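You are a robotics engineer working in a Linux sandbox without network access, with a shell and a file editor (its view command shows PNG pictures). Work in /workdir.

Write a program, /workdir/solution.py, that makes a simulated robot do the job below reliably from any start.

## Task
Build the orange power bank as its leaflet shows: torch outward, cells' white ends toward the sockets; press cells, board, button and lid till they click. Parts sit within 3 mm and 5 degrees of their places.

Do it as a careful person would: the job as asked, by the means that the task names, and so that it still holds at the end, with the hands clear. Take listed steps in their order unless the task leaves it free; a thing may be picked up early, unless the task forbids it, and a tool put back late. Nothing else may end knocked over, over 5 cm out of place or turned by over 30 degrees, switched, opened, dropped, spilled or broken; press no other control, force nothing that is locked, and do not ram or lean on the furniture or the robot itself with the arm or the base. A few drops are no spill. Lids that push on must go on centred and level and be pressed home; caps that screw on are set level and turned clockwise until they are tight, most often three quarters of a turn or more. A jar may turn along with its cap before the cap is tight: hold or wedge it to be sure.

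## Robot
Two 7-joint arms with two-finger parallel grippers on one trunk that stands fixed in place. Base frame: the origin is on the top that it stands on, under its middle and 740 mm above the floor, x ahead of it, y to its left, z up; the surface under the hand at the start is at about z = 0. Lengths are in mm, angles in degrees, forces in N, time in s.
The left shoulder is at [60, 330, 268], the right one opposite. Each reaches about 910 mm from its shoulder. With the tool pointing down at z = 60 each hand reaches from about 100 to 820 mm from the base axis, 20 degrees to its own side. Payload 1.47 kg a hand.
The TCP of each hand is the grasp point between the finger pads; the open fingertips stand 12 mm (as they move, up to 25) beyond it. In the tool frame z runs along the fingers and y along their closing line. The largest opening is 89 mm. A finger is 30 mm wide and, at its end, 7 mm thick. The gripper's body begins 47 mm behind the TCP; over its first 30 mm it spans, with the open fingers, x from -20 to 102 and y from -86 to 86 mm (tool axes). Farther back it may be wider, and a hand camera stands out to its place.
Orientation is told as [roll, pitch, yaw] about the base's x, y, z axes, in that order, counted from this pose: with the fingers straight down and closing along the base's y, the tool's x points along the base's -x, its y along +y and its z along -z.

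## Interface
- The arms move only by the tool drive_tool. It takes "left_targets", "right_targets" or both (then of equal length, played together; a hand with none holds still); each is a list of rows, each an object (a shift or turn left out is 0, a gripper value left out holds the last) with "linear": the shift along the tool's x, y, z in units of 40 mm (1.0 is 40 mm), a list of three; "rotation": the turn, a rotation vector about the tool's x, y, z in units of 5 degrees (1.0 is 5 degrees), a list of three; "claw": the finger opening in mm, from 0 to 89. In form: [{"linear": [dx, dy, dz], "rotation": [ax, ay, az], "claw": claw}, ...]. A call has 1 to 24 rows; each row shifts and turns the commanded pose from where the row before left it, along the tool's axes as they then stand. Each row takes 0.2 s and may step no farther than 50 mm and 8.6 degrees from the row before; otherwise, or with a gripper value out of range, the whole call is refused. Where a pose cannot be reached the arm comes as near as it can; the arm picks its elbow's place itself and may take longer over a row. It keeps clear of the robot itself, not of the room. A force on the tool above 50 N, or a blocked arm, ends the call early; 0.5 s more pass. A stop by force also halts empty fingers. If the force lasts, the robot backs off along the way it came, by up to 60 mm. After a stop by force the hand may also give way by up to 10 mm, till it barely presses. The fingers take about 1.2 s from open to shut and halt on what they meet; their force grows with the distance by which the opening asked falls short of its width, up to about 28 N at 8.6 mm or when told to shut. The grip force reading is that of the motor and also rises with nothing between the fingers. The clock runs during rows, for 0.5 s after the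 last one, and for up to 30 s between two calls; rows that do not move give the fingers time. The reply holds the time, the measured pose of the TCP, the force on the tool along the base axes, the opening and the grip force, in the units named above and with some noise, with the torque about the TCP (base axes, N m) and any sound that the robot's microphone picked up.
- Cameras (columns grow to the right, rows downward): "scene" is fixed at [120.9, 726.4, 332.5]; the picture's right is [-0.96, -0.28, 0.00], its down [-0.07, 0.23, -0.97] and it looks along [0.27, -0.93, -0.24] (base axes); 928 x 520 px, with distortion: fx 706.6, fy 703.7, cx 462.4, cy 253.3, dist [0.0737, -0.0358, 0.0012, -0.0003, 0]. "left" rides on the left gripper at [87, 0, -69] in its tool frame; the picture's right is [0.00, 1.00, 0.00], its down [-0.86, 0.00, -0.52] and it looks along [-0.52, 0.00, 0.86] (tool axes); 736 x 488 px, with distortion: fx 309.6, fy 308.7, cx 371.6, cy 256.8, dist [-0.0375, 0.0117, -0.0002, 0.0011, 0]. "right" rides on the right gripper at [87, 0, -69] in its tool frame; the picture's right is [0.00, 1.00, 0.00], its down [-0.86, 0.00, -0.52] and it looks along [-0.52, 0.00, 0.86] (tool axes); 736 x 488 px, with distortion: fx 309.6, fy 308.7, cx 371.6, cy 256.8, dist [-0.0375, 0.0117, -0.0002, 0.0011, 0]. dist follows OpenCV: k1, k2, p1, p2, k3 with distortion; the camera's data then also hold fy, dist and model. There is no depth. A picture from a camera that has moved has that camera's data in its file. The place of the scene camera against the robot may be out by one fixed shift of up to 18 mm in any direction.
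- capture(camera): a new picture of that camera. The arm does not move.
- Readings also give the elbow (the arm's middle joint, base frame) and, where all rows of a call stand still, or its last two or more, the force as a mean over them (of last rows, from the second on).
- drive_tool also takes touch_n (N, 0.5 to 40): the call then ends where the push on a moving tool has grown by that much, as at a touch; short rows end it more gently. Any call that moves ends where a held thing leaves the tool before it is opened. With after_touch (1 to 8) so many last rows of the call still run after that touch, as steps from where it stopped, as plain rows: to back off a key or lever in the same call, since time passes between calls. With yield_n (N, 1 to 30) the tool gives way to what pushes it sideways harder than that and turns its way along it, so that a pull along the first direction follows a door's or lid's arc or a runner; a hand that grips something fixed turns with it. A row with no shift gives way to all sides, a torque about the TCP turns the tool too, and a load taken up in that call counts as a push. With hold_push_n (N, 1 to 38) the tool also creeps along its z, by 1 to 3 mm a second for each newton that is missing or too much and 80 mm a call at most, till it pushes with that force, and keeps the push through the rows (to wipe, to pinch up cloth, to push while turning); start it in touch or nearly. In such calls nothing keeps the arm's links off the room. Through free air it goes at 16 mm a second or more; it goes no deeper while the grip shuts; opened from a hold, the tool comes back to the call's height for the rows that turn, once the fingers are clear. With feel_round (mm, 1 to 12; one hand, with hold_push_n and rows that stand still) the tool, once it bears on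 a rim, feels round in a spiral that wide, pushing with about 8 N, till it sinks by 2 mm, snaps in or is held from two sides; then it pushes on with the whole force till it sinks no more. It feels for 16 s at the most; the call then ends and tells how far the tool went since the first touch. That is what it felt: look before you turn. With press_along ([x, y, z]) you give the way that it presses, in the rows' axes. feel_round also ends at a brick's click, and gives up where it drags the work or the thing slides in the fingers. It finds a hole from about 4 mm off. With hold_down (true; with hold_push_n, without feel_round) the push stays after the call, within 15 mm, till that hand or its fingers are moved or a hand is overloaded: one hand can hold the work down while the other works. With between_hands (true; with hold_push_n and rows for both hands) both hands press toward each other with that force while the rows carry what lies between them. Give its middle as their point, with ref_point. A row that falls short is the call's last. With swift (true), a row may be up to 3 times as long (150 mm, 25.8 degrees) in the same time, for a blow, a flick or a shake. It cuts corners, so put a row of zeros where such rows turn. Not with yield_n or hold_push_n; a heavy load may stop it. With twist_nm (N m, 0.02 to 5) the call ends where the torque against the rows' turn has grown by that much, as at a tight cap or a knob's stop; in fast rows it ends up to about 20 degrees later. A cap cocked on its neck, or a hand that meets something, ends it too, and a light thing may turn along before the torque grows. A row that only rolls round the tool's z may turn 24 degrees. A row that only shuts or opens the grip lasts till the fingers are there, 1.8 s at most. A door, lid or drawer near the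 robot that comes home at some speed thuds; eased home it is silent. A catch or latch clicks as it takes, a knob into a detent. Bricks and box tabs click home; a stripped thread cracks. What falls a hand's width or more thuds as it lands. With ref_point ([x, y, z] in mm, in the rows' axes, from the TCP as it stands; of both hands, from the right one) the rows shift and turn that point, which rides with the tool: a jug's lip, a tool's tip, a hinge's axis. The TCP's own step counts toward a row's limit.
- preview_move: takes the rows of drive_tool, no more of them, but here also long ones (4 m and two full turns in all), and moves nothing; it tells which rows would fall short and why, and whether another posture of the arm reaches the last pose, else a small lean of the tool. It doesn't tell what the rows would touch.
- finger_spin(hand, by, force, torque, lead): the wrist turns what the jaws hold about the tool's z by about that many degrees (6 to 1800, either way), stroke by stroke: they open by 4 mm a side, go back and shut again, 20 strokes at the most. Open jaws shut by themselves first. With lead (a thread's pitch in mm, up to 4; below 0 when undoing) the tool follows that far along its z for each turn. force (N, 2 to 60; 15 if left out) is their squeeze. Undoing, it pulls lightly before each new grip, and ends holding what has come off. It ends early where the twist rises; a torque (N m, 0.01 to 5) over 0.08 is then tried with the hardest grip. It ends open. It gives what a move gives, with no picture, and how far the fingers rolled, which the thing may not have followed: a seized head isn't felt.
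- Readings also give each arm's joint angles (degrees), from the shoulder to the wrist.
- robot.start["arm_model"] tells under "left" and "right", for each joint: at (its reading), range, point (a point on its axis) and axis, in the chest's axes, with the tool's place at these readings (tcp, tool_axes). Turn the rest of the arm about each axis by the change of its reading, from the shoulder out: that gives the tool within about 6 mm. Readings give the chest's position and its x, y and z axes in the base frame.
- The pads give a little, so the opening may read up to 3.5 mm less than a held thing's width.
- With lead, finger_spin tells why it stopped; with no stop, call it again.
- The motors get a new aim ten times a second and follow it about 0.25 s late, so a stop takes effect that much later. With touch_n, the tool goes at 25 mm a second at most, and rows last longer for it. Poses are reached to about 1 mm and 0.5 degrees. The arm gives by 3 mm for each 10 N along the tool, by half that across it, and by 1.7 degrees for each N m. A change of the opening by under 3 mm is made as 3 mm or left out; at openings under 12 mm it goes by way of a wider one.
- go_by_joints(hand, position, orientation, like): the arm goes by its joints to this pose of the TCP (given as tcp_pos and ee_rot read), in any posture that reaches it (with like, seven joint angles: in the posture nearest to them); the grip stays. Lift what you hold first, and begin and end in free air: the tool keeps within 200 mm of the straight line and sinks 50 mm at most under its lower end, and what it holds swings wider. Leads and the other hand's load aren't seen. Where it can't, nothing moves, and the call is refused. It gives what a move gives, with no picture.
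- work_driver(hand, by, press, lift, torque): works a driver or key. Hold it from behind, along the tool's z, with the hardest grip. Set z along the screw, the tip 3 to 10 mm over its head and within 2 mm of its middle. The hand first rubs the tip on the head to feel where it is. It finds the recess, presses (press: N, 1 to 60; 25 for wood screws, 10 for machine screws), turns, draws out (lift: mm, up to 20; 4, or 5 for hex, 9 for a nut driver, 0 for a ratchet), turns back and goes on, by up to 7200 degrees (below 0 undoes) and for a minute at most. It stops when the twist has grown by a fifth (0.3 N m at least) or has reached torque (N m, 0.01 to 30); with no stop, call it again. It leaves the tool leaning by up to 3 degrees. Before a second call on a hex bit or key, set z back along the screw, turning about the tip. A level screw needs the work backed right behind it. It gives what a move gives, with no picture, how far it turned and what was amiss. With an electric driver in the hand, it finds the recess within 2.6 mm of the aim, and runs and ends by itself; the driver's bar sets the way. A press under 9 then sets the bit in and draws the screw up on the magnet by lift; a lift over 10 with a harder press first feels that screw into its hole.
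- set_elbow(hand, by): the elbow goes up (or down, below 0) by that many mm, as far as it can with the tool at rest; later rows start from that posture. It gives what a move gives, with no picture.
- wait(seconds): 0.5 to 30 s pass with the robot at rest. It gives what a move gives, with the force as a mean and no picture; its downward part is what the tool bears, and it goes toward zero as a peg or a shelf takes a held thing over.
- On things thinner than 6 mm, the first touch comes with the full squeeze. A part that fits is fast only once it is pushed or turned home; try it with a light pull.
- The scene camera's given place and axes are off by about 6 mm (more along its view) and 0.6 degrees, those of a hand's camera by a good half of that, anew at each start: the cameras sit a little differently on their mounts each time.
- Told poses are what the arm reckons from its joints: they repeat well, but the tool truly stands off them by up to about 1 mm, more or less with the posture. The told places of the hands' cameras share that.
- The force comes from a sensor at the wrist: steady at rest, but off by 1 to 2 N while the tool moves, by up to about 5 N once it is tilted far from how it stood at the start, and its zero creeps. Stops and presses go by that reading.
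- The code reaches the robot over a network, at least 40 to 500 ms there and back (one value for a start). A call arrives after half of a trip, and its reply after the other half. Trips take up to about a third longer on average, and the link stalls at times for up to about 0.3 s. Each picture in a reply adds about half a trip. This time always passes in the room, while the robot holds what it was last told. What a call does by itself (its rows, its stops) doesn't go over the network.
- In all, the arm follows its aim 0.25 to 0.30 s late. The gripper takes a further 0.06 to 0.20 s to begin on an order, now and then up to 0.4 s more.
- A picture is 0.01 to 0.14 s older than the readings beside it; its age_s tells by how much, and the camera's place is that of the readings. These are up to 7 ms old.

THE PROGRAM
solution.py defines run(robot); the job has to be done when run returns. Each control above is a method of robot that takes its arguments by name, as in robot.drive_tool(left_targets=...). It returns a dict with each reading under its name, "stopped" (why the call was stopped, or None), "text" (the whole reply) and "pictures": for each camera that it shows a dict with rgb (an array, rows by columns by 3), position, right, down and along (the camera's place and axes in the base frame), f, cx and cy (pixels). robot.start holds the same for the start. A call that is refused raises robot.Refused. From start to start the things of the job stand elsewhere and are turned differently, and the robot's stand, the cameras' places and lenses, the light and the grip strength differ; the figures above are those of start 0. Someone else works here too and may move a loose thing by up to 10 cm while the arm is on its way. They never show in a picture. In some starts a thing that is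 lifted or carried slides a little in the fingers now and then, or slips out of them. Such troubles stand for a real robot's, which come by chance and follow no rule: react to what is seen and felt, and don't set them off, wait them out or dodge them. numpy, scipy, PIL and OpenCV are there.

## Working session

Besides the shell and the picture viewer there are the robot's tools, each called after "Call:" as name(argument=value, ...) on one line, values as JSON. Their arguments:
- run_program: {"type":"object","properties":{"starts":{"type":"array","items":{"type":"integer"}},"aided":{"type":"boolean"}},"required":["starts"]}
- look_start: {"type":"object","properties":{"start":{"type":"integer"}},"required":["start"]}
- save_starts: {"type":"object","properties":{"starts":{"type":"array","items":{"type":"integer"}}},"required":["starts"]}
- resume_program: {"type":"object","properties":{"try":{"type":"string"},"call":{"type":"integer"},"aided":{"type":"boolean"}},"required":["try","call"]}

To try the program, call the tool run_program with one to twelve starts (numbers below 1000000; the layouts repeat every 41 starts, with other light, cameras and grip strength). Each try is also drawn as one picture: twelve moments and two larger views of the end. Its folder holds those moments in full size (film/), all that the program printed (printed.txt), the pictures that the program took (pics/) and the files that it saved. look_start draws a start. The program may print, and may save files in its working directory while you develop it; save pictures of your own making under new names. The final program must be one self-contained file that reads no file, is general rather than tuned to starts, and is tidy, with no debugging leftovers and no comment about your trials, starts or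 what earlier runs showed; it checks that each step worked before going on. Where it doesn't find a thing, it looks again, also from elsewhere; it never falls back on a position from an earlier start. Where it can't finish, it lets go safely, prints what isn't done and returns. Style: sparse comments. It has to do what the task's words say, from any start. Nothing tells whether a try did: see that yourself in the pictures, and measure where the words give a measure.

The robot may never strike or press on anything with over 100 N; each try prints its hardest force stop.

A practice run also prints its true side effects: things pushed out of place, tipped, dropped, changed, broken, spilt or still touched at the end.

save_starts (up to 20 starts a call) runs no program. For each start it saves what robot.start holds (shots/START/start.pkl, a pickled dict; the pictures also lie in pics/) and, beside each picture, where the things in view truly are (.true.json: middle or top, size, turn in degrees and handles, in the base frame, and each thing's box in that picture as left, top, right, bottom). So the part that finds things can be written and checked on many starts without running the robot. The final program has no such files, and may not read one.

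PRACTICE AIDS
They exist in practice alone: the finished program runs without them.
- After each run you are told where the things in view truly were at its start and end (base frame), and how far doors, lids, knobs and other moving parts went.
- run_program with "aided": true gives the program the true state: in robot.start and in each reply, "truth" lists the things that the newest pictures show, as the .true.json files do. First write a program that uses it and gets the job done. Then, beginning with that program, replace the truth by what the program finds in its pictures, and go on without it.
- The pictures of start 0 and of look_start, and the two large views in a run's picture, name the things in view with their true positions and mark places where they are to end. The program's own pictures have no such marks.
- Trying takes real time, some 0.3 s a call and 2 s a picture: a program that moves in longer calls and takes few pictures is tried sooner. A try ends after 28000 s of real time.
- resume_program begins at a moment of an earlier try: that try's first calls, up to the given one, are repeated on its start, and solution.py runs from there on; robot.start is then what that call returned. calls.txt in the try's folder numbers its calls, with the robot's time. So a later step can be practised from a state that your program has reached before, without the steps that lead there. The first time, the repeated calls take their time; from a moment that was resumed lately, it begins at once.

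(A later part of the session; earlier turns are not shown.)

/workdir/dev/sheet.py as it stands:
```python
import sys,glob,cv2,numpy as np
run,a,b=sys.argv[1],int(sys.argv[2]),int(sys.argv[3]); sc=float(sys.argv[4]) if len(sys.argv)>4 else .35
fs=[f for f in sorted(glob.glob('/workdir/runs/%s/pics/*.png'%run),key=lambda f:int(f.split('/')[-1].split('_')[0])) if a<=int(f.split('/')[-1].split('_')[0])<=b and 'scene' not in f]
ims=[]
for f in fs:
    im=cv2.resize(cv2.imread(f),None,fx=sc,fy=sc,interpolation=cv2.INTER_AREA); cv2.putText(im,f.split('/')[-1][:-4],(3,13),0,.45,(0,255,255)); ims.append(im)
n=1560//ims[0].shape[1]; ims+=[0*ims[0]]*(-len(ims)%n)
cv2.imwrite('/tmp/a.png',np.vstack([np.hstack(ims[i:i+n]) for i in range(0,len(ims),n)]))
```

```bash
cd /workdir; cat dev/last.py; python3 dev/last.py 084_start256 084_start260 084_start261 084_start262 084_start263 084_start264 084_start266 084_start267 084_start268 084_start270
```

```text
import sys,glob,cv2,numpy as np
rows=[]
for run in sys.argv[1:]:
    fs=[f for f in sorted(glob.glob('/workdir/runs/%s/pics/*.png'%run),key=lambda f:int(f.split('/')[-1].split('_')[0])) if 'scene' not in f]
    ims=[]
    for f in (fs[-8],fs[-5],fs[-4],fs[-1]):
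        im=cv2.resize(cv2.imread(f),(390,259),interpolation=cv2.INTER_AREA); cv2.putText(im,run[4:]+' '+f.split('/')[-1][:-4],(3,13),0,.45,(0,255,255)); ims.append(im)
    rows.append(np.hstack(ims))
cv2.imwrite('/tmp/a.png',np.vstack(rows))
```

View /tmp/a.png

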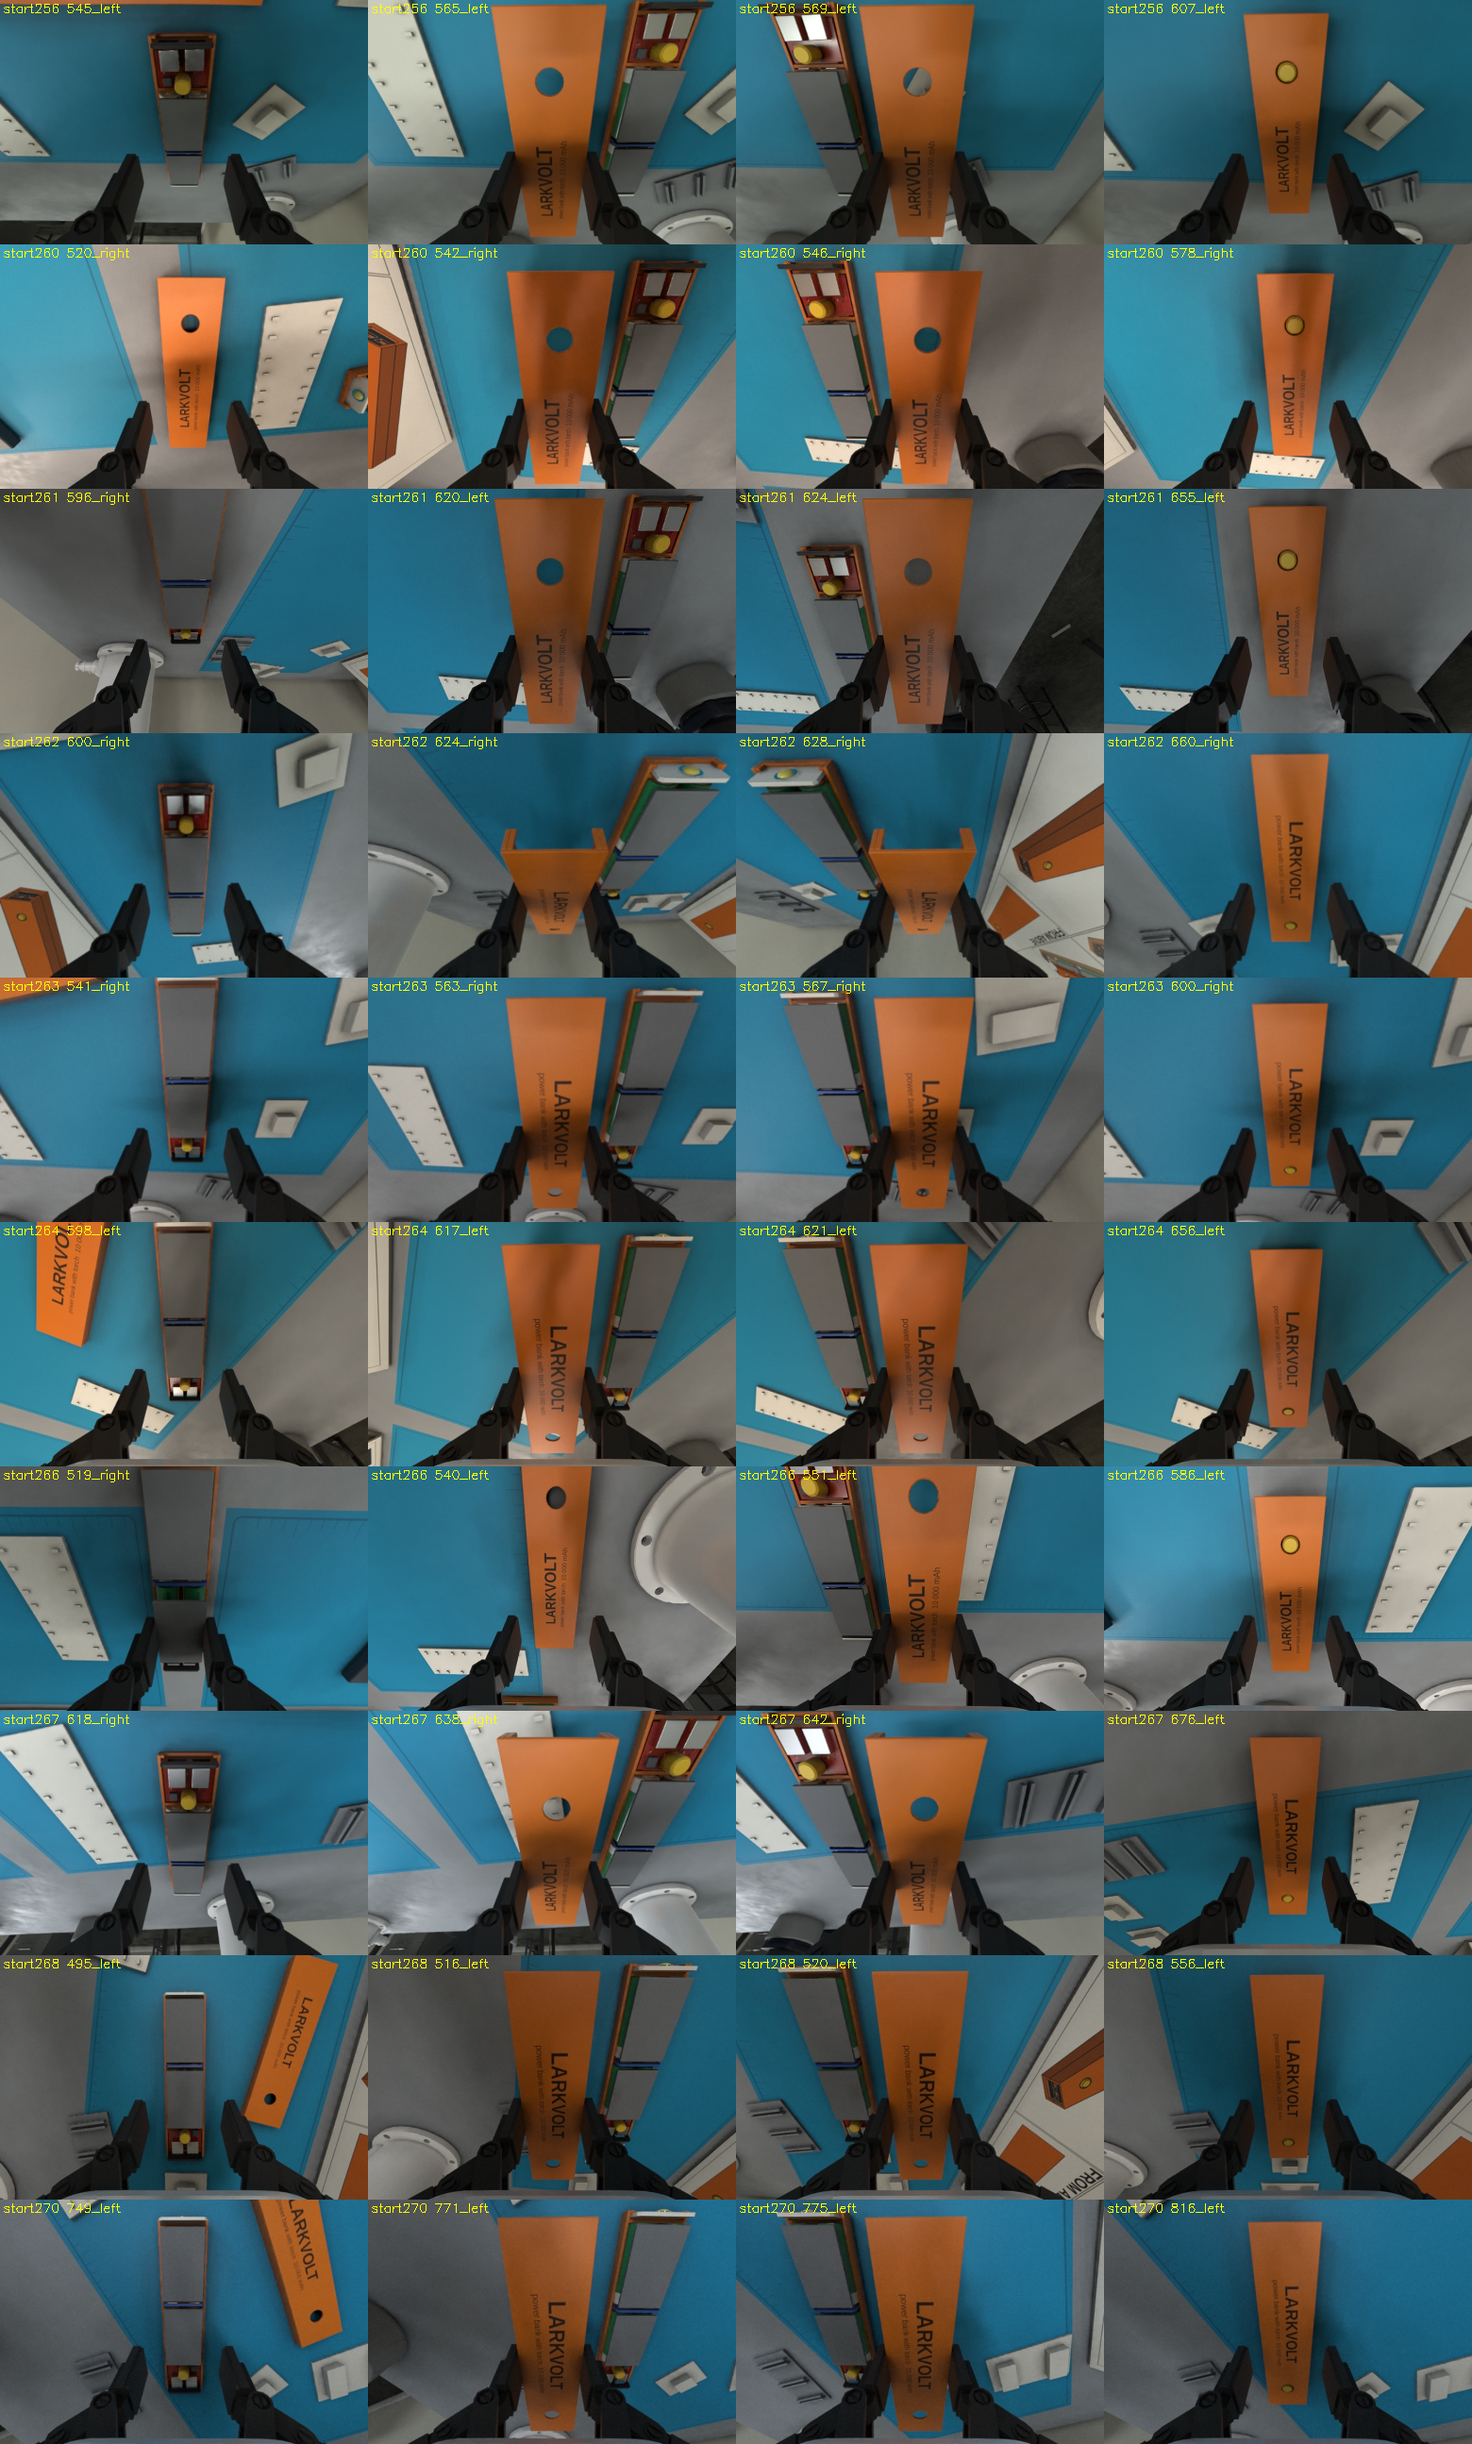

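Call:
run_program(starts=[271,272,273,274,276,277,278,279,280,287,288,289])

```text
start 271: the program ran to its end; ended at 1051 s after 686 calls; force stops 0; side effects: none; picture: runs/085_start271/film.png
truly, at the start (base frame, mm): orange bank shell middle [272.0, -65.0, 6.0], turned -11.0 degrees; white torch plate middle [205.0, -229.0, 15.0], turned -94.0 degrees; blue contact plate middle [202.0, -267.0, 15.0], turned -94.0 degrees; black socket plate middle [199.0, -305.0, 15.0], turned -94.0 degrees; grey foam pad middle [414.0, -303.0, 15.0], turned -93.0 degrees; grey foam pad middle [476.0, -306.0, 15.0], turned -93.0 degrees; green battery cell middle [161.0, 68.0, 9.0], turned -179.0 degrees; green battery cell middle [201.0, 36.0, 9.0], turned -92.0 degrees; green battery cell middle [415.0, 138.0, 9.0], turned -134.0 degrees; green battery cell middle [302.0, -198.0, 9.0], turned 7.0 degrees; red power board middle [332.0, -316.0, 17.0], turned -90.0 degrees; yellow push button middle [458.0, -403.0, 7.0], turned 23.0 degrees; orange bank lid middle [452.0, -98.0, 7.0], turned -101.0 degrees; leaflet middle [618.0, -102.0, 133.0], turned -88.0 degrees; white cell rest middle [305.0, 45.0, 3.0], turned -90.0 degrees; power board rest middle [332.0, -316.0, 7.0], turned -90.0 degrees
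truly, at the end (base frame, mm): orange bank shell middle [270.0, -67.0, 6.0], turned -12.0 degrees; white torch plate middle [182.0, -49.0, 14.0], turned -12.0 degrees; blue contact plate middle [254.0, -64.0, 14.0], turned -12.0 degrees; black socket plate middle [358.0, -85.0, 14.0], turned -12.0 degrees; green battery cell middle [286.0, -82.0, 12.0], turned -12.0 degrees; green battery cell middle [215.0, -67.0, 12.0], turned -12.0 degrees; green battery cell middle [291.0, -60.0, 12.0], turned -11.0 degrees; green battery cell middle [220.0, -46.0, 12.0], turned -12.0 degrees; red power board middle [339.0, -81.0, 14.0], turned -13.0 degrees; yellow push button middle [331.0, -79.0, 21.0], turned -59.0 degrees; orange bank lid middle [270.0, -67.0, 20.0], turned -12.0 degrees; purple back cover middle [325.0, 450.0, 35.0], turned -90.0 degrees; leaflet middle [619.0, 450.0, 133.0], turned -90.0 degrees; clamped phone middle [329.0, 450.0, 19.0], turned -90.0 degrees; red scrap tray middle [380.0, 605.0, 10.0], turned -90.0 degrees; port board rest middle [265.0, 585.0, 7.0], turned -90.0 degrees
The power bank is built.

start 272: the program ran to its end; ended at 777 s after 246 calls; force stops 0; side effects: none; picture: runs/085_start272/film.png
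truly, at the start (base frame, mm): orange bank shell middle [390.0, -414.0, 6.0], turned -174.0 degrees; white torch plate middle [174.0, -235.0, 15.0], turned -71.0 degrees; blue contact plate middle [187.0, -271.0, 15.0], turned -71.0 degrees; black socket plate middle [199.0, -307.0, 15.0], turned -71.0 degrees; grey foam pad middle [414.0, -298.0, 15.0], turned -83.0 degrees; grey foam pad middle [475.0, -291.0, 15.0], turned -83.0 degrees; green battery cell middle [340.0, 127.0, 9.0], turned 142.0 degrees; green battery cell middle [214.0, -74.0, 9.0], turned -58.0 degrees; green battery cell middle [277.0, -247.0, 9.0], turned 103.0 degrees; green battery cell middle [354.0, -54.0, 9.0], turned 61.0 degrees; red power board middle [342.0, -284.0, 17.0], turned -84.0 degrees; yellow push button middle [302.0, -342.0, 7.0], turned -61.0 degrees; orange bank lid middle [388.0, -133.0, 7.0], turned 1.0 degrees; leaflet middle [621.0, -154.0, 133.0], turned -89.0 degrees; power board rest middle [342.0, -283.0, 7.0], turned -84.0 degrees; white cell rest middle [305.0, 45.0, 3.0], turned -90.0 degrees
truly, at the end (base frame, mm): orange bank shell middle [390.0, -414.0, 6.0], turned -174.0 degrees; white torch plate middle [174.0, -235.0, 15.0], turned -71.0 degrees; blue contact plate middle [187.0, -271.0, 15.0], turned -71.0 degrees; black socket plate middle [199.0, -307.0, 15.0], turned -71.0 degrees; grey foam pad middle [414.0, -298.0, 15.0], turned -83.0 degrees; grey foam pad middle [475.0, -291.0, 15.0], turned -83.0 degrees; green battery cell middle [340.0, 127.0, 9.0], turned 142.0 degrees; green battery cell middle [214.0, -74.0, 9.0], turned -58.0 degrees; green battery cell middle [277.0, -247.0, 9.0], turned 103.0 degrees; green battery cell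 middle [354.0, -54.0, 9.0], turned 61.0 degrees; red power board middle [342.0, -284.0, 17.0], turned -84.0 degrees; yellow push button middle [302.0, -342.0, 7.0], turned -61.0 degrees; orange bank lid middle [388.0, -133.0, 7.0], turned 1.0 degrees; purple back cover middle [325.0, 450.0, 35.0], turned -90.0 degrees; leaflet middle [619.0, 450.0, 133.0], turned -90.0 degrees; clamped phone middle [329.0, 450.0, 19.0], turned -90.0 degrees
Not finished: the torch plate cannot be brought to its place. Still to do: fit the torch plate, fit the contact plate, fit the socket plate, fit the cell, fit the cell, fit the cell, fit the cell, fit the board, fit the button, fit the pad, fit the pad, fit the lid, settle the plates.

start 273: the program ran to its end; ended at 717 s after 537 calls; force stops 0; side effects: none; picture: runs/085_start273/film.png
truly, at the start (base frame, mm): orange bank shell middle [341.0, -143.0, 6.0], turned -89.0 degrees; white torch plate middle [255.0, -269.0, 15.0], turned -86.0 degrees; blue contact plate middle [257.0, -307.0, 15.0], turned -86.0 degrees; black socket plate middle [260.0, -345.0, 15.0], turned -86.0 degrees; grey foam pad middle [419.0, -269.0, 15.0], turned -104.0 degrees; grey foam pad middle [479.0, -284.0, 15.0], turned -104.0 degrees; green battery cell middle [174.0, 22.0, 9.0], turned 94.0 degrees; green battery cell middle [419.0, -102.0, 9.0], turned 27.0 degrees; green battery cell middle [111.0, 28.0, 9.0], turned -160.0 degrees; green battery cell middle [467.0, 33.0, 9.0], turned -147.0 degrees; red power board middle [330.0, -292.0, 17.0], turned -92.0 degrees; yellow push button middle [504.0, -383.0, 7.0], turned 81.0 degrees; orange bank lid middle [145.0, -188.0, 7.0], turned 98.0 degrees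; leaflet middle [624.0, -155.0, 133.0], turned -90.0 degrees; grey plate rest middle [257.0, -307.0, 5.0], turned -86.0 degrees; power board rest middle [330.0, -291.0, 7.0], turned -92.0 degrees
truly, at the end (base frame, mm): orange bank shell middle [340.0, -145.0, 6.0], turned -89.0 degrees; yellow push button middle [341.0, -208.0, 21.0], turned 165.0 degrees; orange bank lid middle [340.0, -145.0, 20.0], turned -89.0 degrees; purple back cover middle [325.0, 450.0, 35.0], turned -90.0 degrees; leaflet middle [619.0, 450.0, 133.0], turned -90.0 degrees; clamped phone middle [329.0, 450.0, 19.0], turned -90.0 degrees; red scrap tray middle [380.0, 605.0, 10.0], turned -90.0 degrees; port board rest middle [265.0, 585.0, 7.0], turned -90.0 degrees
The power bank is built.

start 274: the program ran to its end; ended at 1238 s after 782 calls; force stops 0; side effects: none; picture: runs/085_start274/film.png
truly, at the start (base frame, mm): orange bank shell middle [346.0, -112.0, 6.0], turned -81.0 degrees; white torch plate middle [132.0, -137.0, 15.0], turned -82.0 degrees; blue contact plate middle [137.0, -175.0, 15.0], turned -82.0 degrees; black socket plate middle [142.0, -212.0, 15.0], turned -82.0 degrees; grey foam pad middle [416.0, -308.0, 15.0], turned -90.0 degrees; grey foam pad middle [478.0, -308.0, 15.0], turned -90.0 degrees; green battery cell middle [274.0, -224.0, 9.0], turned 77.0 degrees; green battery cell middle [430.0, 69.0, 9.0], turned -76.0 degrees; green battery cell middle [140.0, 33.0, 9.0], turned -79.0 degrees; green battery cell middle [202.0, -72.0, 9.0], turned -132.0 degrees; red power board middle [334.0, -282.0, 17.0], turned -91.0 degrees; yellow push button middle [278.0, -107.0, 7.0], turned -167.0 degrees; orange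 bank lid middle [433.0, -110.0, 7.0], turned -95.0 degrees; power board rest middle [334.0, -281.0, 7.0], turned -91.0 degrees; foam pad rest middle [447.0, -308.0, 7.0], turned -90.0 degrees; leaflet middle [619.0, -130.0, 133.0], turned -90.0 degrees
truly, at the end (base frame, mm): orange bank shell middle [343.0, -122.0, 6.0], turned -82.0 degrees; white torch plate middle [331.0, -32.0, 14.0], turned -82.0 degrees; blue contact plate middle [341.0, -106.0, 14.0], turned -82.0 degrees; black socket plate middle [355.0, -212.0, 14.0], turned 98.0 degrees; grey foam pad middle [336.0, -68.0, 23.0], turned 98.0 degrees; green battery cell middle [325.0, -71.0, 12.0], turned -82.0 degrees; green battery cell middle [347.0, -68.0, 12.0], turned -82.0 degrees; green battery cell middle [357.0, -140.0, 12.0], turned -82.0 degrees; green battery cell middle [335.0, -143.0, 12.0], turned -82.0 degrees; red power board middle [353.0, -193.0, 14.0], turned -82.0 degrees; yellow push button middle [352.0, -185.0, 21.0], turned -132.0 degrees; orange bank lid middle [343.0, -122.0, 20.0], turned -82.0 degrees; leaflet middle [619.0, 450.0, 133.0], turned -90.0 degrees
The power bank is built.

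start 276: the program ran to its end; ended at 775 s after 534 calls; force stops 0; side effects: none; picture: runs/085_start276/film.png
truly, at the start (base frame, mm): orange bank shell middle [221.0, -96.0, 6.0], turned -178.0 degrees; white torch plate middle [262.0, -260.0, 15.0], turned -96.0 degrees; blue contact plate middle [258.0, -298.0, 15.0], turned -96.0 degrees; black socket plate middle [254.0, -336.0, 15.0], turned -96.0 degrees; grey foam pad middle [339.0, -382.0, 15.0], turned -89.0 degrees; grey foam pad middle [401.0, -381.0, 15.0], turned -89.0 degrees; green battery cell middle [324.0, -163.0, 9.0], turned 154.0 degrees; green battery cell middle [158.0, -17.0, 9.0], turned 80.0 degrees; green battery cell middle [431.0, -193.0, 9.0], turned 28.0 degrees; green battery cell middle [174.0, 78.0, 9.0], turned -173.0 degrees; red power board middle [221.0, -174.0, 17.0], turned -95.0 degrees; yellow push button middle [204.0, -288.0, 7.0], turned -85.0 degrees; orange bank lid middle [427.0, -21.0, 7.0], turned 90.0 degrees; foam pad rest middle [370.0, -381.0, 7.0], turned -89.0 degrees; grey plate rest middle [258.0, -298.0, 5.0], turned -96.0 degrees; leaflet middle [615.0, -127.0, 133.0], turned -89.0 degrees
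truly, at the end (base frame, mm): orange bank shell middle [216.0, -93.0, 6.0], turned -178.0 degrees; white torch plate middle [306.0, -91.0, 14.0], turned -178.0 degrees; blue contact plate middle [232.0, -93.0, 14.0], turned -178.0 degrees; black socket plate middle [126.0, -96.0, 14.0], turned -178.0 degrees; grey foam pad middle [268.0, -92.0, 23.0], turned -179.0 degrees; green battery cell middle [269.0, -81.0, 12.0], turned -178.0 degrees; green battery cell middle [197.0, -105.0, 12.0], turned -179.0 degrees; green battery cell middle [269.0, -103.0, 12.0], turned -179.0 degrees; green battery cell middle [196.0, -83.0, 12.0], turned -179.0 degrees; red power board middle [144.0, -95.0, 14.0], turned -177.0 degrees; yellow push button middle [153.0, -95.0, 21.0], turned 25.0 degrees; orange bank lid middle [216.0, -93.0, 20.0], turned -179.0 degrees; purple back cover middle [325.0, 450.0, 35.0], turned -90.0 degrees; leaflet middle [619.0, 450.0, 133.0], turned -90.0 degrees; clamped phone middle [329.0, 450.0, 19.0], turned -90.0 degrees; red scrap tray middle [380.0, 605.0, 10.0], turned -90.0 degrees
The power bank is built.

start 277: the program ran to its end; ended at 933 s after 616 calls; force stops 0; side effects: none; picture: runs/085_start277/film.png
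truly, at the start (base frame, mm): orange bank shell middle [261.0, -124.0, 6.0], turned 8.0 degrees; white torch plate middle [168.0, -225.0, 15.0], turned -65.0 degrees; blue contact plate middle [184.0, -259.0, 15.0], turned -65.0 degrees; black socket plate middle [200.0, -293.0, 15.0], turned -65.0 degrees; grey foam pad middle [416.0, -322.0, 15.0], turned -96.0 degrees; grey foam pad middle [478.0, -328.0, 15.0], turned -96.0 degrees; green battery cell middle [171.0, 11.0, 9.0], turned -97.0 degrees; green battery cell middle [474.0, -72.0, 9.0], turned -86.0 degrees; green battery cell middle [349.0, 140.0, 9.0], turned 26.0 degrees; green battery cell middle [187.0, 109.0, 9.0], turned -169.0 degrees; red power board middle [324.0, -254.0, 17.0], turned -67.0 degrees; yellow push button middle [208.0, -413.0, 7.0], turned 122.0 degrees; orange bank lid middle [414.0, -131.0, 7.0], turned -86.0 degrees; foam pad rest middle [447.0, -325.0, 7.0], turned -96.0 degrees; white cell rest middle [305.0, 45.0, 3.0], turned -90.0 degrees; leaflet middle [621.0, -139.0, 133.0], turned -92.0 degrees
truly, at the end (base frame, mm): orange bank shell middle [262.0, -123.0, 6.0], turned 9.0 degrees; white torch plate middle [173.0, -137.0, 14.0], turned 9.0 degrees; blue contact plate middle [245.0, -125.0, 14.0], turned 9.0 degrees; grey foam pad middle [208.0, -131.0, 23.0], turned -171.0 degrees; green battery cell middle [211.0, -142.0, 12.0], turned 9.0 degrees; green battery cell middle [279.0, -109.0, 12.0], turned 9.0 degrees; green battery cell middle [207.0, -120.0, 12.0], turned 9.0 degrees; green battery cell middle [282.0, -131.0, 12.0], turned 9.0 degrees; yellow push button middle [324.0, -112.0, 21.0], turned 34.0 degrees; orange bank lid middle [262.0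, -123.0, 20.0], turned 9.0 degrees; leaflet middle [619.0, 450.0, 133.0], turned -90.0 degrees
The power bank is built.

start 278: the program ran to its end; ended at 2670 s after 1024 calls; force stops 0; side effects: none; picture: runs/085_start278/film.png
truly, at the start (base frame, mm): orange bank shell middle [157.0, -481.0, 6.0], turned 4.0 degrees; white torch plate middle [207.0, -559.0, 15.0], turned -122.0 degrees; blue contact plate middle [187.0, -592.0, 15.0], turned -122.0 degrees; black socket plate middle [167.0, -624.0, 15.0], turned -122.0 degrees; grey foam pad middle [420.0, -640.0, 15.0], turned -88.0 degrees; grey foam pad middle [482.0, -637.0, 15.0], turned -88.0 degrees; green battery cell middle [225.0, -317.0, 9.0], turned -101.0 degrees; green battery cell middle [476.0, -84.0, 9.0], turned -19.0 degrees; green battery cell middle [331.0, -365.0, 9.0], turned 175.0 degrees; green battery cell middle [135.0, -245.0, 9.0], turned 176.0 degrees; red power board middle [322.0, -500.0, 17.0], turned -113.0 degrees; yellow push button middle [355.0, -560.0, 7.0], turned -155.0 degrees; orange bank lid middle [447.0, -421.0, 7.0], turned -115.0 degrees; white cell rest middle [370.0, -214.0, 3.0], turned -110.0 degrees; leaflet middle [619.0, 150.0, 133.0], turned -90.0 degrees; purple back cover middle [325.0, 150.0, 35.0], turned -90.0 degrees
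truly, at the end (base frame, mm): orange bank shell middle [197.0, -462.0, 6.0], turned 34.0 degrees; white torch plate middle [122.0, -512.0, 14.0], turned 33.0 degrees; blue contact plate middle [183.0, -472.0, 14.0], turned 34.0 degrees; black socket plate middle [273.0, -412.0, 14.0], turned 34.0 degrees; grey foam pad middle [420.0, -640.0, 15.0], turned -88.0 degrees; grey foam pad middle [482.0, -637.0, 15.0], turned -88.0 degrees; green battery cell middle [159.0, -501.0, 12.0], turned 34.0 degrees; green battery cell middle [418.0, -2.0, 9.0], turned -61.0 degrees; green battery cell middle [147.0, -482.0, 12.0], turned 34.0 degrees; green battery cell middle [207.0, -442.0, 12.0], turned 33.0 degrees; red power board middle [322.0, -500.0, 17.0], turned -113.0 degrees; yellow push button middle [355.0, -560.0, 7.0], turned -155.0 degrees; orange bank lid middle [447.0, -421.0, 7.0], turned -115.0 degrees
Not finished: no cell is to be seen. Still to do: fit the cell, fit the board, fit the button, fit the pad, fit the pad, fit the lid, settle the plates.

start 279: the program ran to its end; ended at 957 s after 703 calls; force stops 0; side effects: none; picture: runs/085_start279/film.png
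truly, at the start (base frame, mm): orange bank shell middle [290.0, -123.0, 6.0], turned 3.0 degrees; white torch plate middle [243.0, -253.0, 15.0], turned -83.0 degrees; blue contact plate middle [248.0, -290.0, 15.0], turned -83.0 degrees; black socket plate middle [253.0, -328.0, 15.0], turned -83.0 degrees; grey foam pad middle [362.0, -376.0, 15.0], turned -111.0 degrees; grey foam pad middle [420.0, -398.0, 15.0], turned -111.0 degrees; green battery cell middle [171.0, 29.0, 13.0], turned 36.0 degrees; green battery cell middle [314.0, -15.0, 9.0], turned 173.0 degrees; green battery cell middle [146.0, 137.0, 9.0], turned -30.0 degrees; green battery cell middle [270.0, 132.0, 9.0], turned -14.0 degrees; red power board middle [330.0, -213.0, 17.0], turned -79.0 degrees; yellow push button middle [251.0, -429.0, 7.0], turned -139.0 degrees; orange bank lid middle [464.0, -152.0, 7.0], turned -82.0 degrees; foam pad rest middle [391.0, -387.0, 7.0], turned -111.0 degrees; leaflet middle [623.0, -227.0, 133.0], turned -91.0 degrees; power board rest middle [330.0, -212.0, 7.0], turned -79.0 degrees
truly, at the end (base frame, mm): orange bank shell middle [293.0, -124.0, 6.0], turned 2.0 degrees; white torch plate middle [203.0, -128.0, 14.0], turned 3.0 degrees; blue contact plate middle [277.0, -125.0, 14.0], turned 2.0 degrees; black socket plate middle [384.0, -120.0, 14.0], turned 2.0 degrees; grey foam pad middle [313.0, -123.0, 23.0], turned 2.0 degrees; grey foam pad middle [240.0, -127.0, 23.0], turned -178.0 degrees; green battery cell middle [239.0, -115.0, 12.0], turned 2.0 degrees; green battery cell middle [312.0, -112.0, 12.0], turned 2.0 degrees; green battery cell middle [313.0, -134.0, 12.0], turned 3.0 degrees; green battery cell middle [240.0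, -137.0, 12.0], turned 2.0 degrees; red power board middle [364.0, -121.0, 14.0], turned 4.0 degrees; yellow push button middle [356.0, -122.0, 21.0], turned 174.0 degrees; orange bank lid middle [293.0, -124.0, 20.0], turned 2.0 degrees; leaflet middle [619.0, 450.0, 133.0], turned -90.0 degrees
The power bank is built.

start 280: the program ran to its end; ended at 663 s after 526 calls; force stops 0; side effects: none; picture: runs/085_start280/film.png
truly, at the start (base frame, mm): orange bank shell middle [266.0, -66.0, 6.0], turned 6.0 degrees; white torch plate middle [242.0, -177.0, 15.0], turned -80.0 degrees; blue contact plate middle [249.0, -214.0, 15.0], turned -80.0 degrees; black socket plate middle [255.0, -252.0, 15.0], turned -80.0 degrees; grey foam pad middle [309.0, -378.0, 15.0], turned -91.0 degrees; grey foam pad middle [371.0, -379.0, 15.0], turned -91.0 degrees; green battery cell middle [297.0, 42.0, 13.0], turned 134.0 degrees; green battery cell middle [164.0, 116.0, 9.0], turned 10.0 degrees; green battery cell middle [155.0, -149.0, 9.0], turned 136.0 degrees; green battery cell middle [399.0, 82.0, 11.0], turned -163.0 degrees; red power board middle [361.0, -248.0, 17.0], turned -90.0 degrees; yellow push button middle [375.0, -170.0, 7.0], turned 58.0 degrees; orange bank lid middle [444.0, -184.0, 7.0], turned -94.0 degrees; power board rest middle [361.0, -247.0, 7.0], turned -90.0 degrees; leaflet middle [619.0, -130.0, 133.0], turned -90.0 degrees; white cell rest middle [301.0, 55.0, 3.0], turned -77.0 degrees
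truly, at the end (base frame, mm): orange bank shell middle [268.0, -69.0, 6.0], turned 5.0 degrees; white torch plate middle [178.0, -77.0, 14.0], turned 5.0 degrees; blue contact plate middle [252.0, -71.0, 14.0], turned 5.0 degrees; grey foam pad middle [215.0, -74.0, 23.0], turned -175.0 degrees; green battery cell middle [286.0, -57.0, 12.0], turned 6.0 degrees; green battery cell middle [288.0, -79.0, 12.0], turned 5.0 degrees; green battery cell middle [214.0, -63.0, 12.0], turned 5.0 degrees; green battery cell middle [216.0, -85.0, 12.0], turned 5.0 degrees; yellow push button middle [331.0, -64.0, 21.0], turned 37.0 degrees; orange bank lid middle [268.0, -69.0, 20.0], turned 5.0 degrees; purple back cover middle [325.0, 450.0, 35.0], turned -90.0 degrees; leaflet middle [619.0, 450.0, 133.0], turned -90.0 degrees; clamped phone middle [329.0, 450.0, 19.0], turned -90.0 degrees; red scrap tray middle [380.0, 605.0, 10.0], turned -90.0 degrees; port board rest middle [265.0, 585.0, 7.0], turned -90.0 degrees
The power bank is built.

start 287: the program ran to its end; ended at 1138 s after 612 calls; force stops 0; side effects: none; picture: runs/085_start287/film.png
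truly, at the start (base frame, mm): orange bank shell middle [265.0, -91.0, 6.0], turned -22.0 degrees; white torch plate middle [197.0, -272.0, 15.0], turned -84.0 degrees; blue contact plate middle [201.0, -310.0, 15.0], turned -84.0 degrees; black socket plate middle [204.0, -348.0, 15.0], turned -84.0 degrees; grey foam pad middle [414.0, -305.0, 15.0], turned -90.0 degrees; grey foam pad middle [476.0, -305.0, 15.0], turned -90.0 degrees; green battery cell middle [274.0, 172.0, 9.0], turned -159.0 degrees; green battery cell middle [124.0, -39.0, 9.0], turned 173.0 degrees; green battery cell middle [203.0, -30.0, 9.0], turned -18.0 degrees; green battery cell middle [360.0, 73.0, 9.0], turned -111.0 degrees; red power board middle [299.0, -207.0, 17.0], turned -82.0 degrees; yellow push button middle [342.0, -269.0, 7.0], turned -123.0 degrees; orange bank lid middle [449.0, -81.0, 7.0], turned -71.0 degrees; foam pad rest middle [445.0, -305.0, 7.0], turned -90.0 degrees; power board rest middle [299.0, -206.0, 7.0], turned -82.0 degrees; leaflet middle [615.0, -147.0, 133.0], turned -91.0 degrees
truly, at the end (base frame, mm): orange bank shell middle [265.0, -92.0, 6.0], turned -22.0 degrees; white torch plate middle [181.0, -58.0, 14.0], turned -22.0 degrees; blue contact plate middle [250.0, -86.0, 14.0], turned -22.0 degrees; black socket plate middle [349.0, -126.0, 14.0], turned -22.0 degrees; grey foam pad middle [214.0, -72.0, 23.0], turned 158.0 degrees; green battery cell middle [287.0, -89.0, 12.0], turned -22.0 degrees; green battery cell middle [278.0, -109.0, 12.0], turned -22.0 degrees; green battery cell middle [220.0, -62.0, 12.0], turned -22.0 degrees; green battery cell middle [211.0, -82.0, 12.0], turned -22.0 degrees; red power board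 middle [331.0, -119.0, 14.0], turned -21.0 degrees; yellow push button middle [323.0, -116.0, 21.0], turned -153.0 degrees; orange bank lid middle [265.0, -92.0, 20.0], turned -22.0 degrees; purple back cover middle [325.0, 450.0, 35.0], turned -90.0 degrees; leaflet middle [619.0, 450.0, 133.0], turned -90.0 degrees; clamped phone middle [329.0, 450.0, 19.0], turned -90.0 degrees; red scrap tray middle [380.0, 605.0, 10.0], turned -90.0 degrees
The power bank is built.

start 288: the program ran to its end; ended at 802 s after 576 calls; force stops 0; side effects: none; picture: runs/085_start288/film.png
truly, at the start (base frame, mm): orange bank shell middle [266.0, -168.0, 6.0], turned -5.0 degrees; white torch plate middle [227.0, -338.0, 15.0], turned -99.0 degrees; blue contact plate middle [221.0, -375.0, 15.0], turned -99.0 degrees; black socket plate middle [216.0, -413.0, 15.0], turned -99.0 degrees; grey foam pad middle [418.0, -360.0, 15.0], turned -87.0 degrees; grey foam pad middle [480.0, -357.0, 15.0], turned -87.0 degrees; green battery cell middle [277.0, -263.0, 9.0], turned 17.0 degrees; green battery cell middle [475.0, -51.0, 9.0], turned 105.0 degrees; green battery cell middle [164.0, 18.0, 9.0], turned -40.0 degrees; green battery cell middle [260.0, 78.0, 9.0], turned 175.0 degrees; red power board middle [321.0, -345.0, 17.0], turned -76.0 degrees; yellow push button middle [449.0, -472.0, 7.0], turned 137.0 degrees; orange bank lid middle [408.0, -182.0, 7.0], turned -89.0 degrees; leaflet middle [622.0, -166.0, 133.0], turned -91.0 degrees; white cell rest middle [305.0, -5.0, 3.0], turned -90.0 degrees; foam pad rest middle [449.0, -358.0, 7.0], turned -87.0 degrees
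truly, at the end (base frame, mm): orange bank shell middle [272.0, -166.0, 6.0], turned -6.0 degrees; red power board middle [343.0, -173.0, 14.0], turned -4.0 degrees; yellow push button middle [335.0, -172.0, 21.0], turned 85.0 degrees; orange bank lid middle [272.0, -166.0, 20.0], turned -6.0 degrees; purple back cover middle [325.0, 400.0, 35.0], turned -90.0 degrees; leaflet middle [619.0, 400.0, 133.0], turned -90.0 degrees; red scrap tray middle [380.0, 555.0, 10.0], turned -90.0 degrees; clamped phone middle [329.0, 400.0, 19.0], turned -90.0 degrees; port board rest middle [265.0, 535.0, 7.0], turned -90.0 degrees
The power bank is built.

start 289: the program ran to its end; ended at 1097 s after 654 calls; force stops 0; side effects: none; picture: runs/085_start289/film.png
truly, at the start (base frame, mm): orange bank shell middle [125.0, -162.0, 6.0], turned -100.0 degrees; white torch plate middle [257.0, -269.0, 15.0], turned -96.0 degrees; blue contact plate middle [253.0, -307.0, 15.0], turned -96.0 degrees; black socket plate middle [249.0, -345.0, 15.0], turned -96.0 degrees; grey foam pad middle [359.0, -370.0, 15.0], turned -95.0 degrees; grey foam pad middle [421.0, -376.0, 15.0], turned -95.0 degrees; green battery cell middle [419.0, -67.0, 9.0], turned 85.0 degrees; green battery cell middle [155.0, 92.0, 9.0], turned -54.0 degrees; green battery cell middle [248.0, -189.0, 9.0], turned 109.0 degrees; green battery cell middle [308.0, -117.0, 9.0], turned -85.0 degrees; red power board middle [435.0, -191.0, 17.0], turned -71.0 degrees; yellow push button middle [371.0, -277.0, 7.0], turned -64.0 degrees; orange bank lid middle [453.0, 148.0, 7.0], turned 15.0 degrees; leaflet middle [619.0, -130.0, 133.0], turned -90.0 degrees; white cell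 rest middle [305.0, 45.0, 3.0], turned -90.0 degrees; power board rest middle [435.0, -190.0, 7.0], turned -71.0 degrees
truly, at the end (base frame, mm): orange bank shell middle [169.0, -167.0, 6.0], turned -85.0 degrees; red power board middle [175.0, -238.0, 14.0], turned -84.0 degrees; yellow push button middle [174.0, -230.0, 21.0], turned -107.0 degrees; orange bank lid middle [169.0, -167.0, 20.0], turned -85.0 degrees; purple back cover middle [325.0, 450.0, 35.0], turned -90.0 degrees; leaflet middle [619.0, 450.0, 133.0], turned -90.0 degrees; clamped phone middle [329.0, 450.0, 19.0], turned -90.0 degrees; red scrap tray middle [380.0, 605.0, 10.0], turned -90.0 degrees; port board rest middle [265.0, 585.0, 7.0], turned -90.0 degrees
The power bank is built.
```

```bash
cd /workdir; python3 dev/sheet.py 085_start278 0 700 0.22; cp /tmp/a.png /tmp/b.png; python3 dev/sheet.py 085_start272 0 90 0.4
```

```text
(no output)
```

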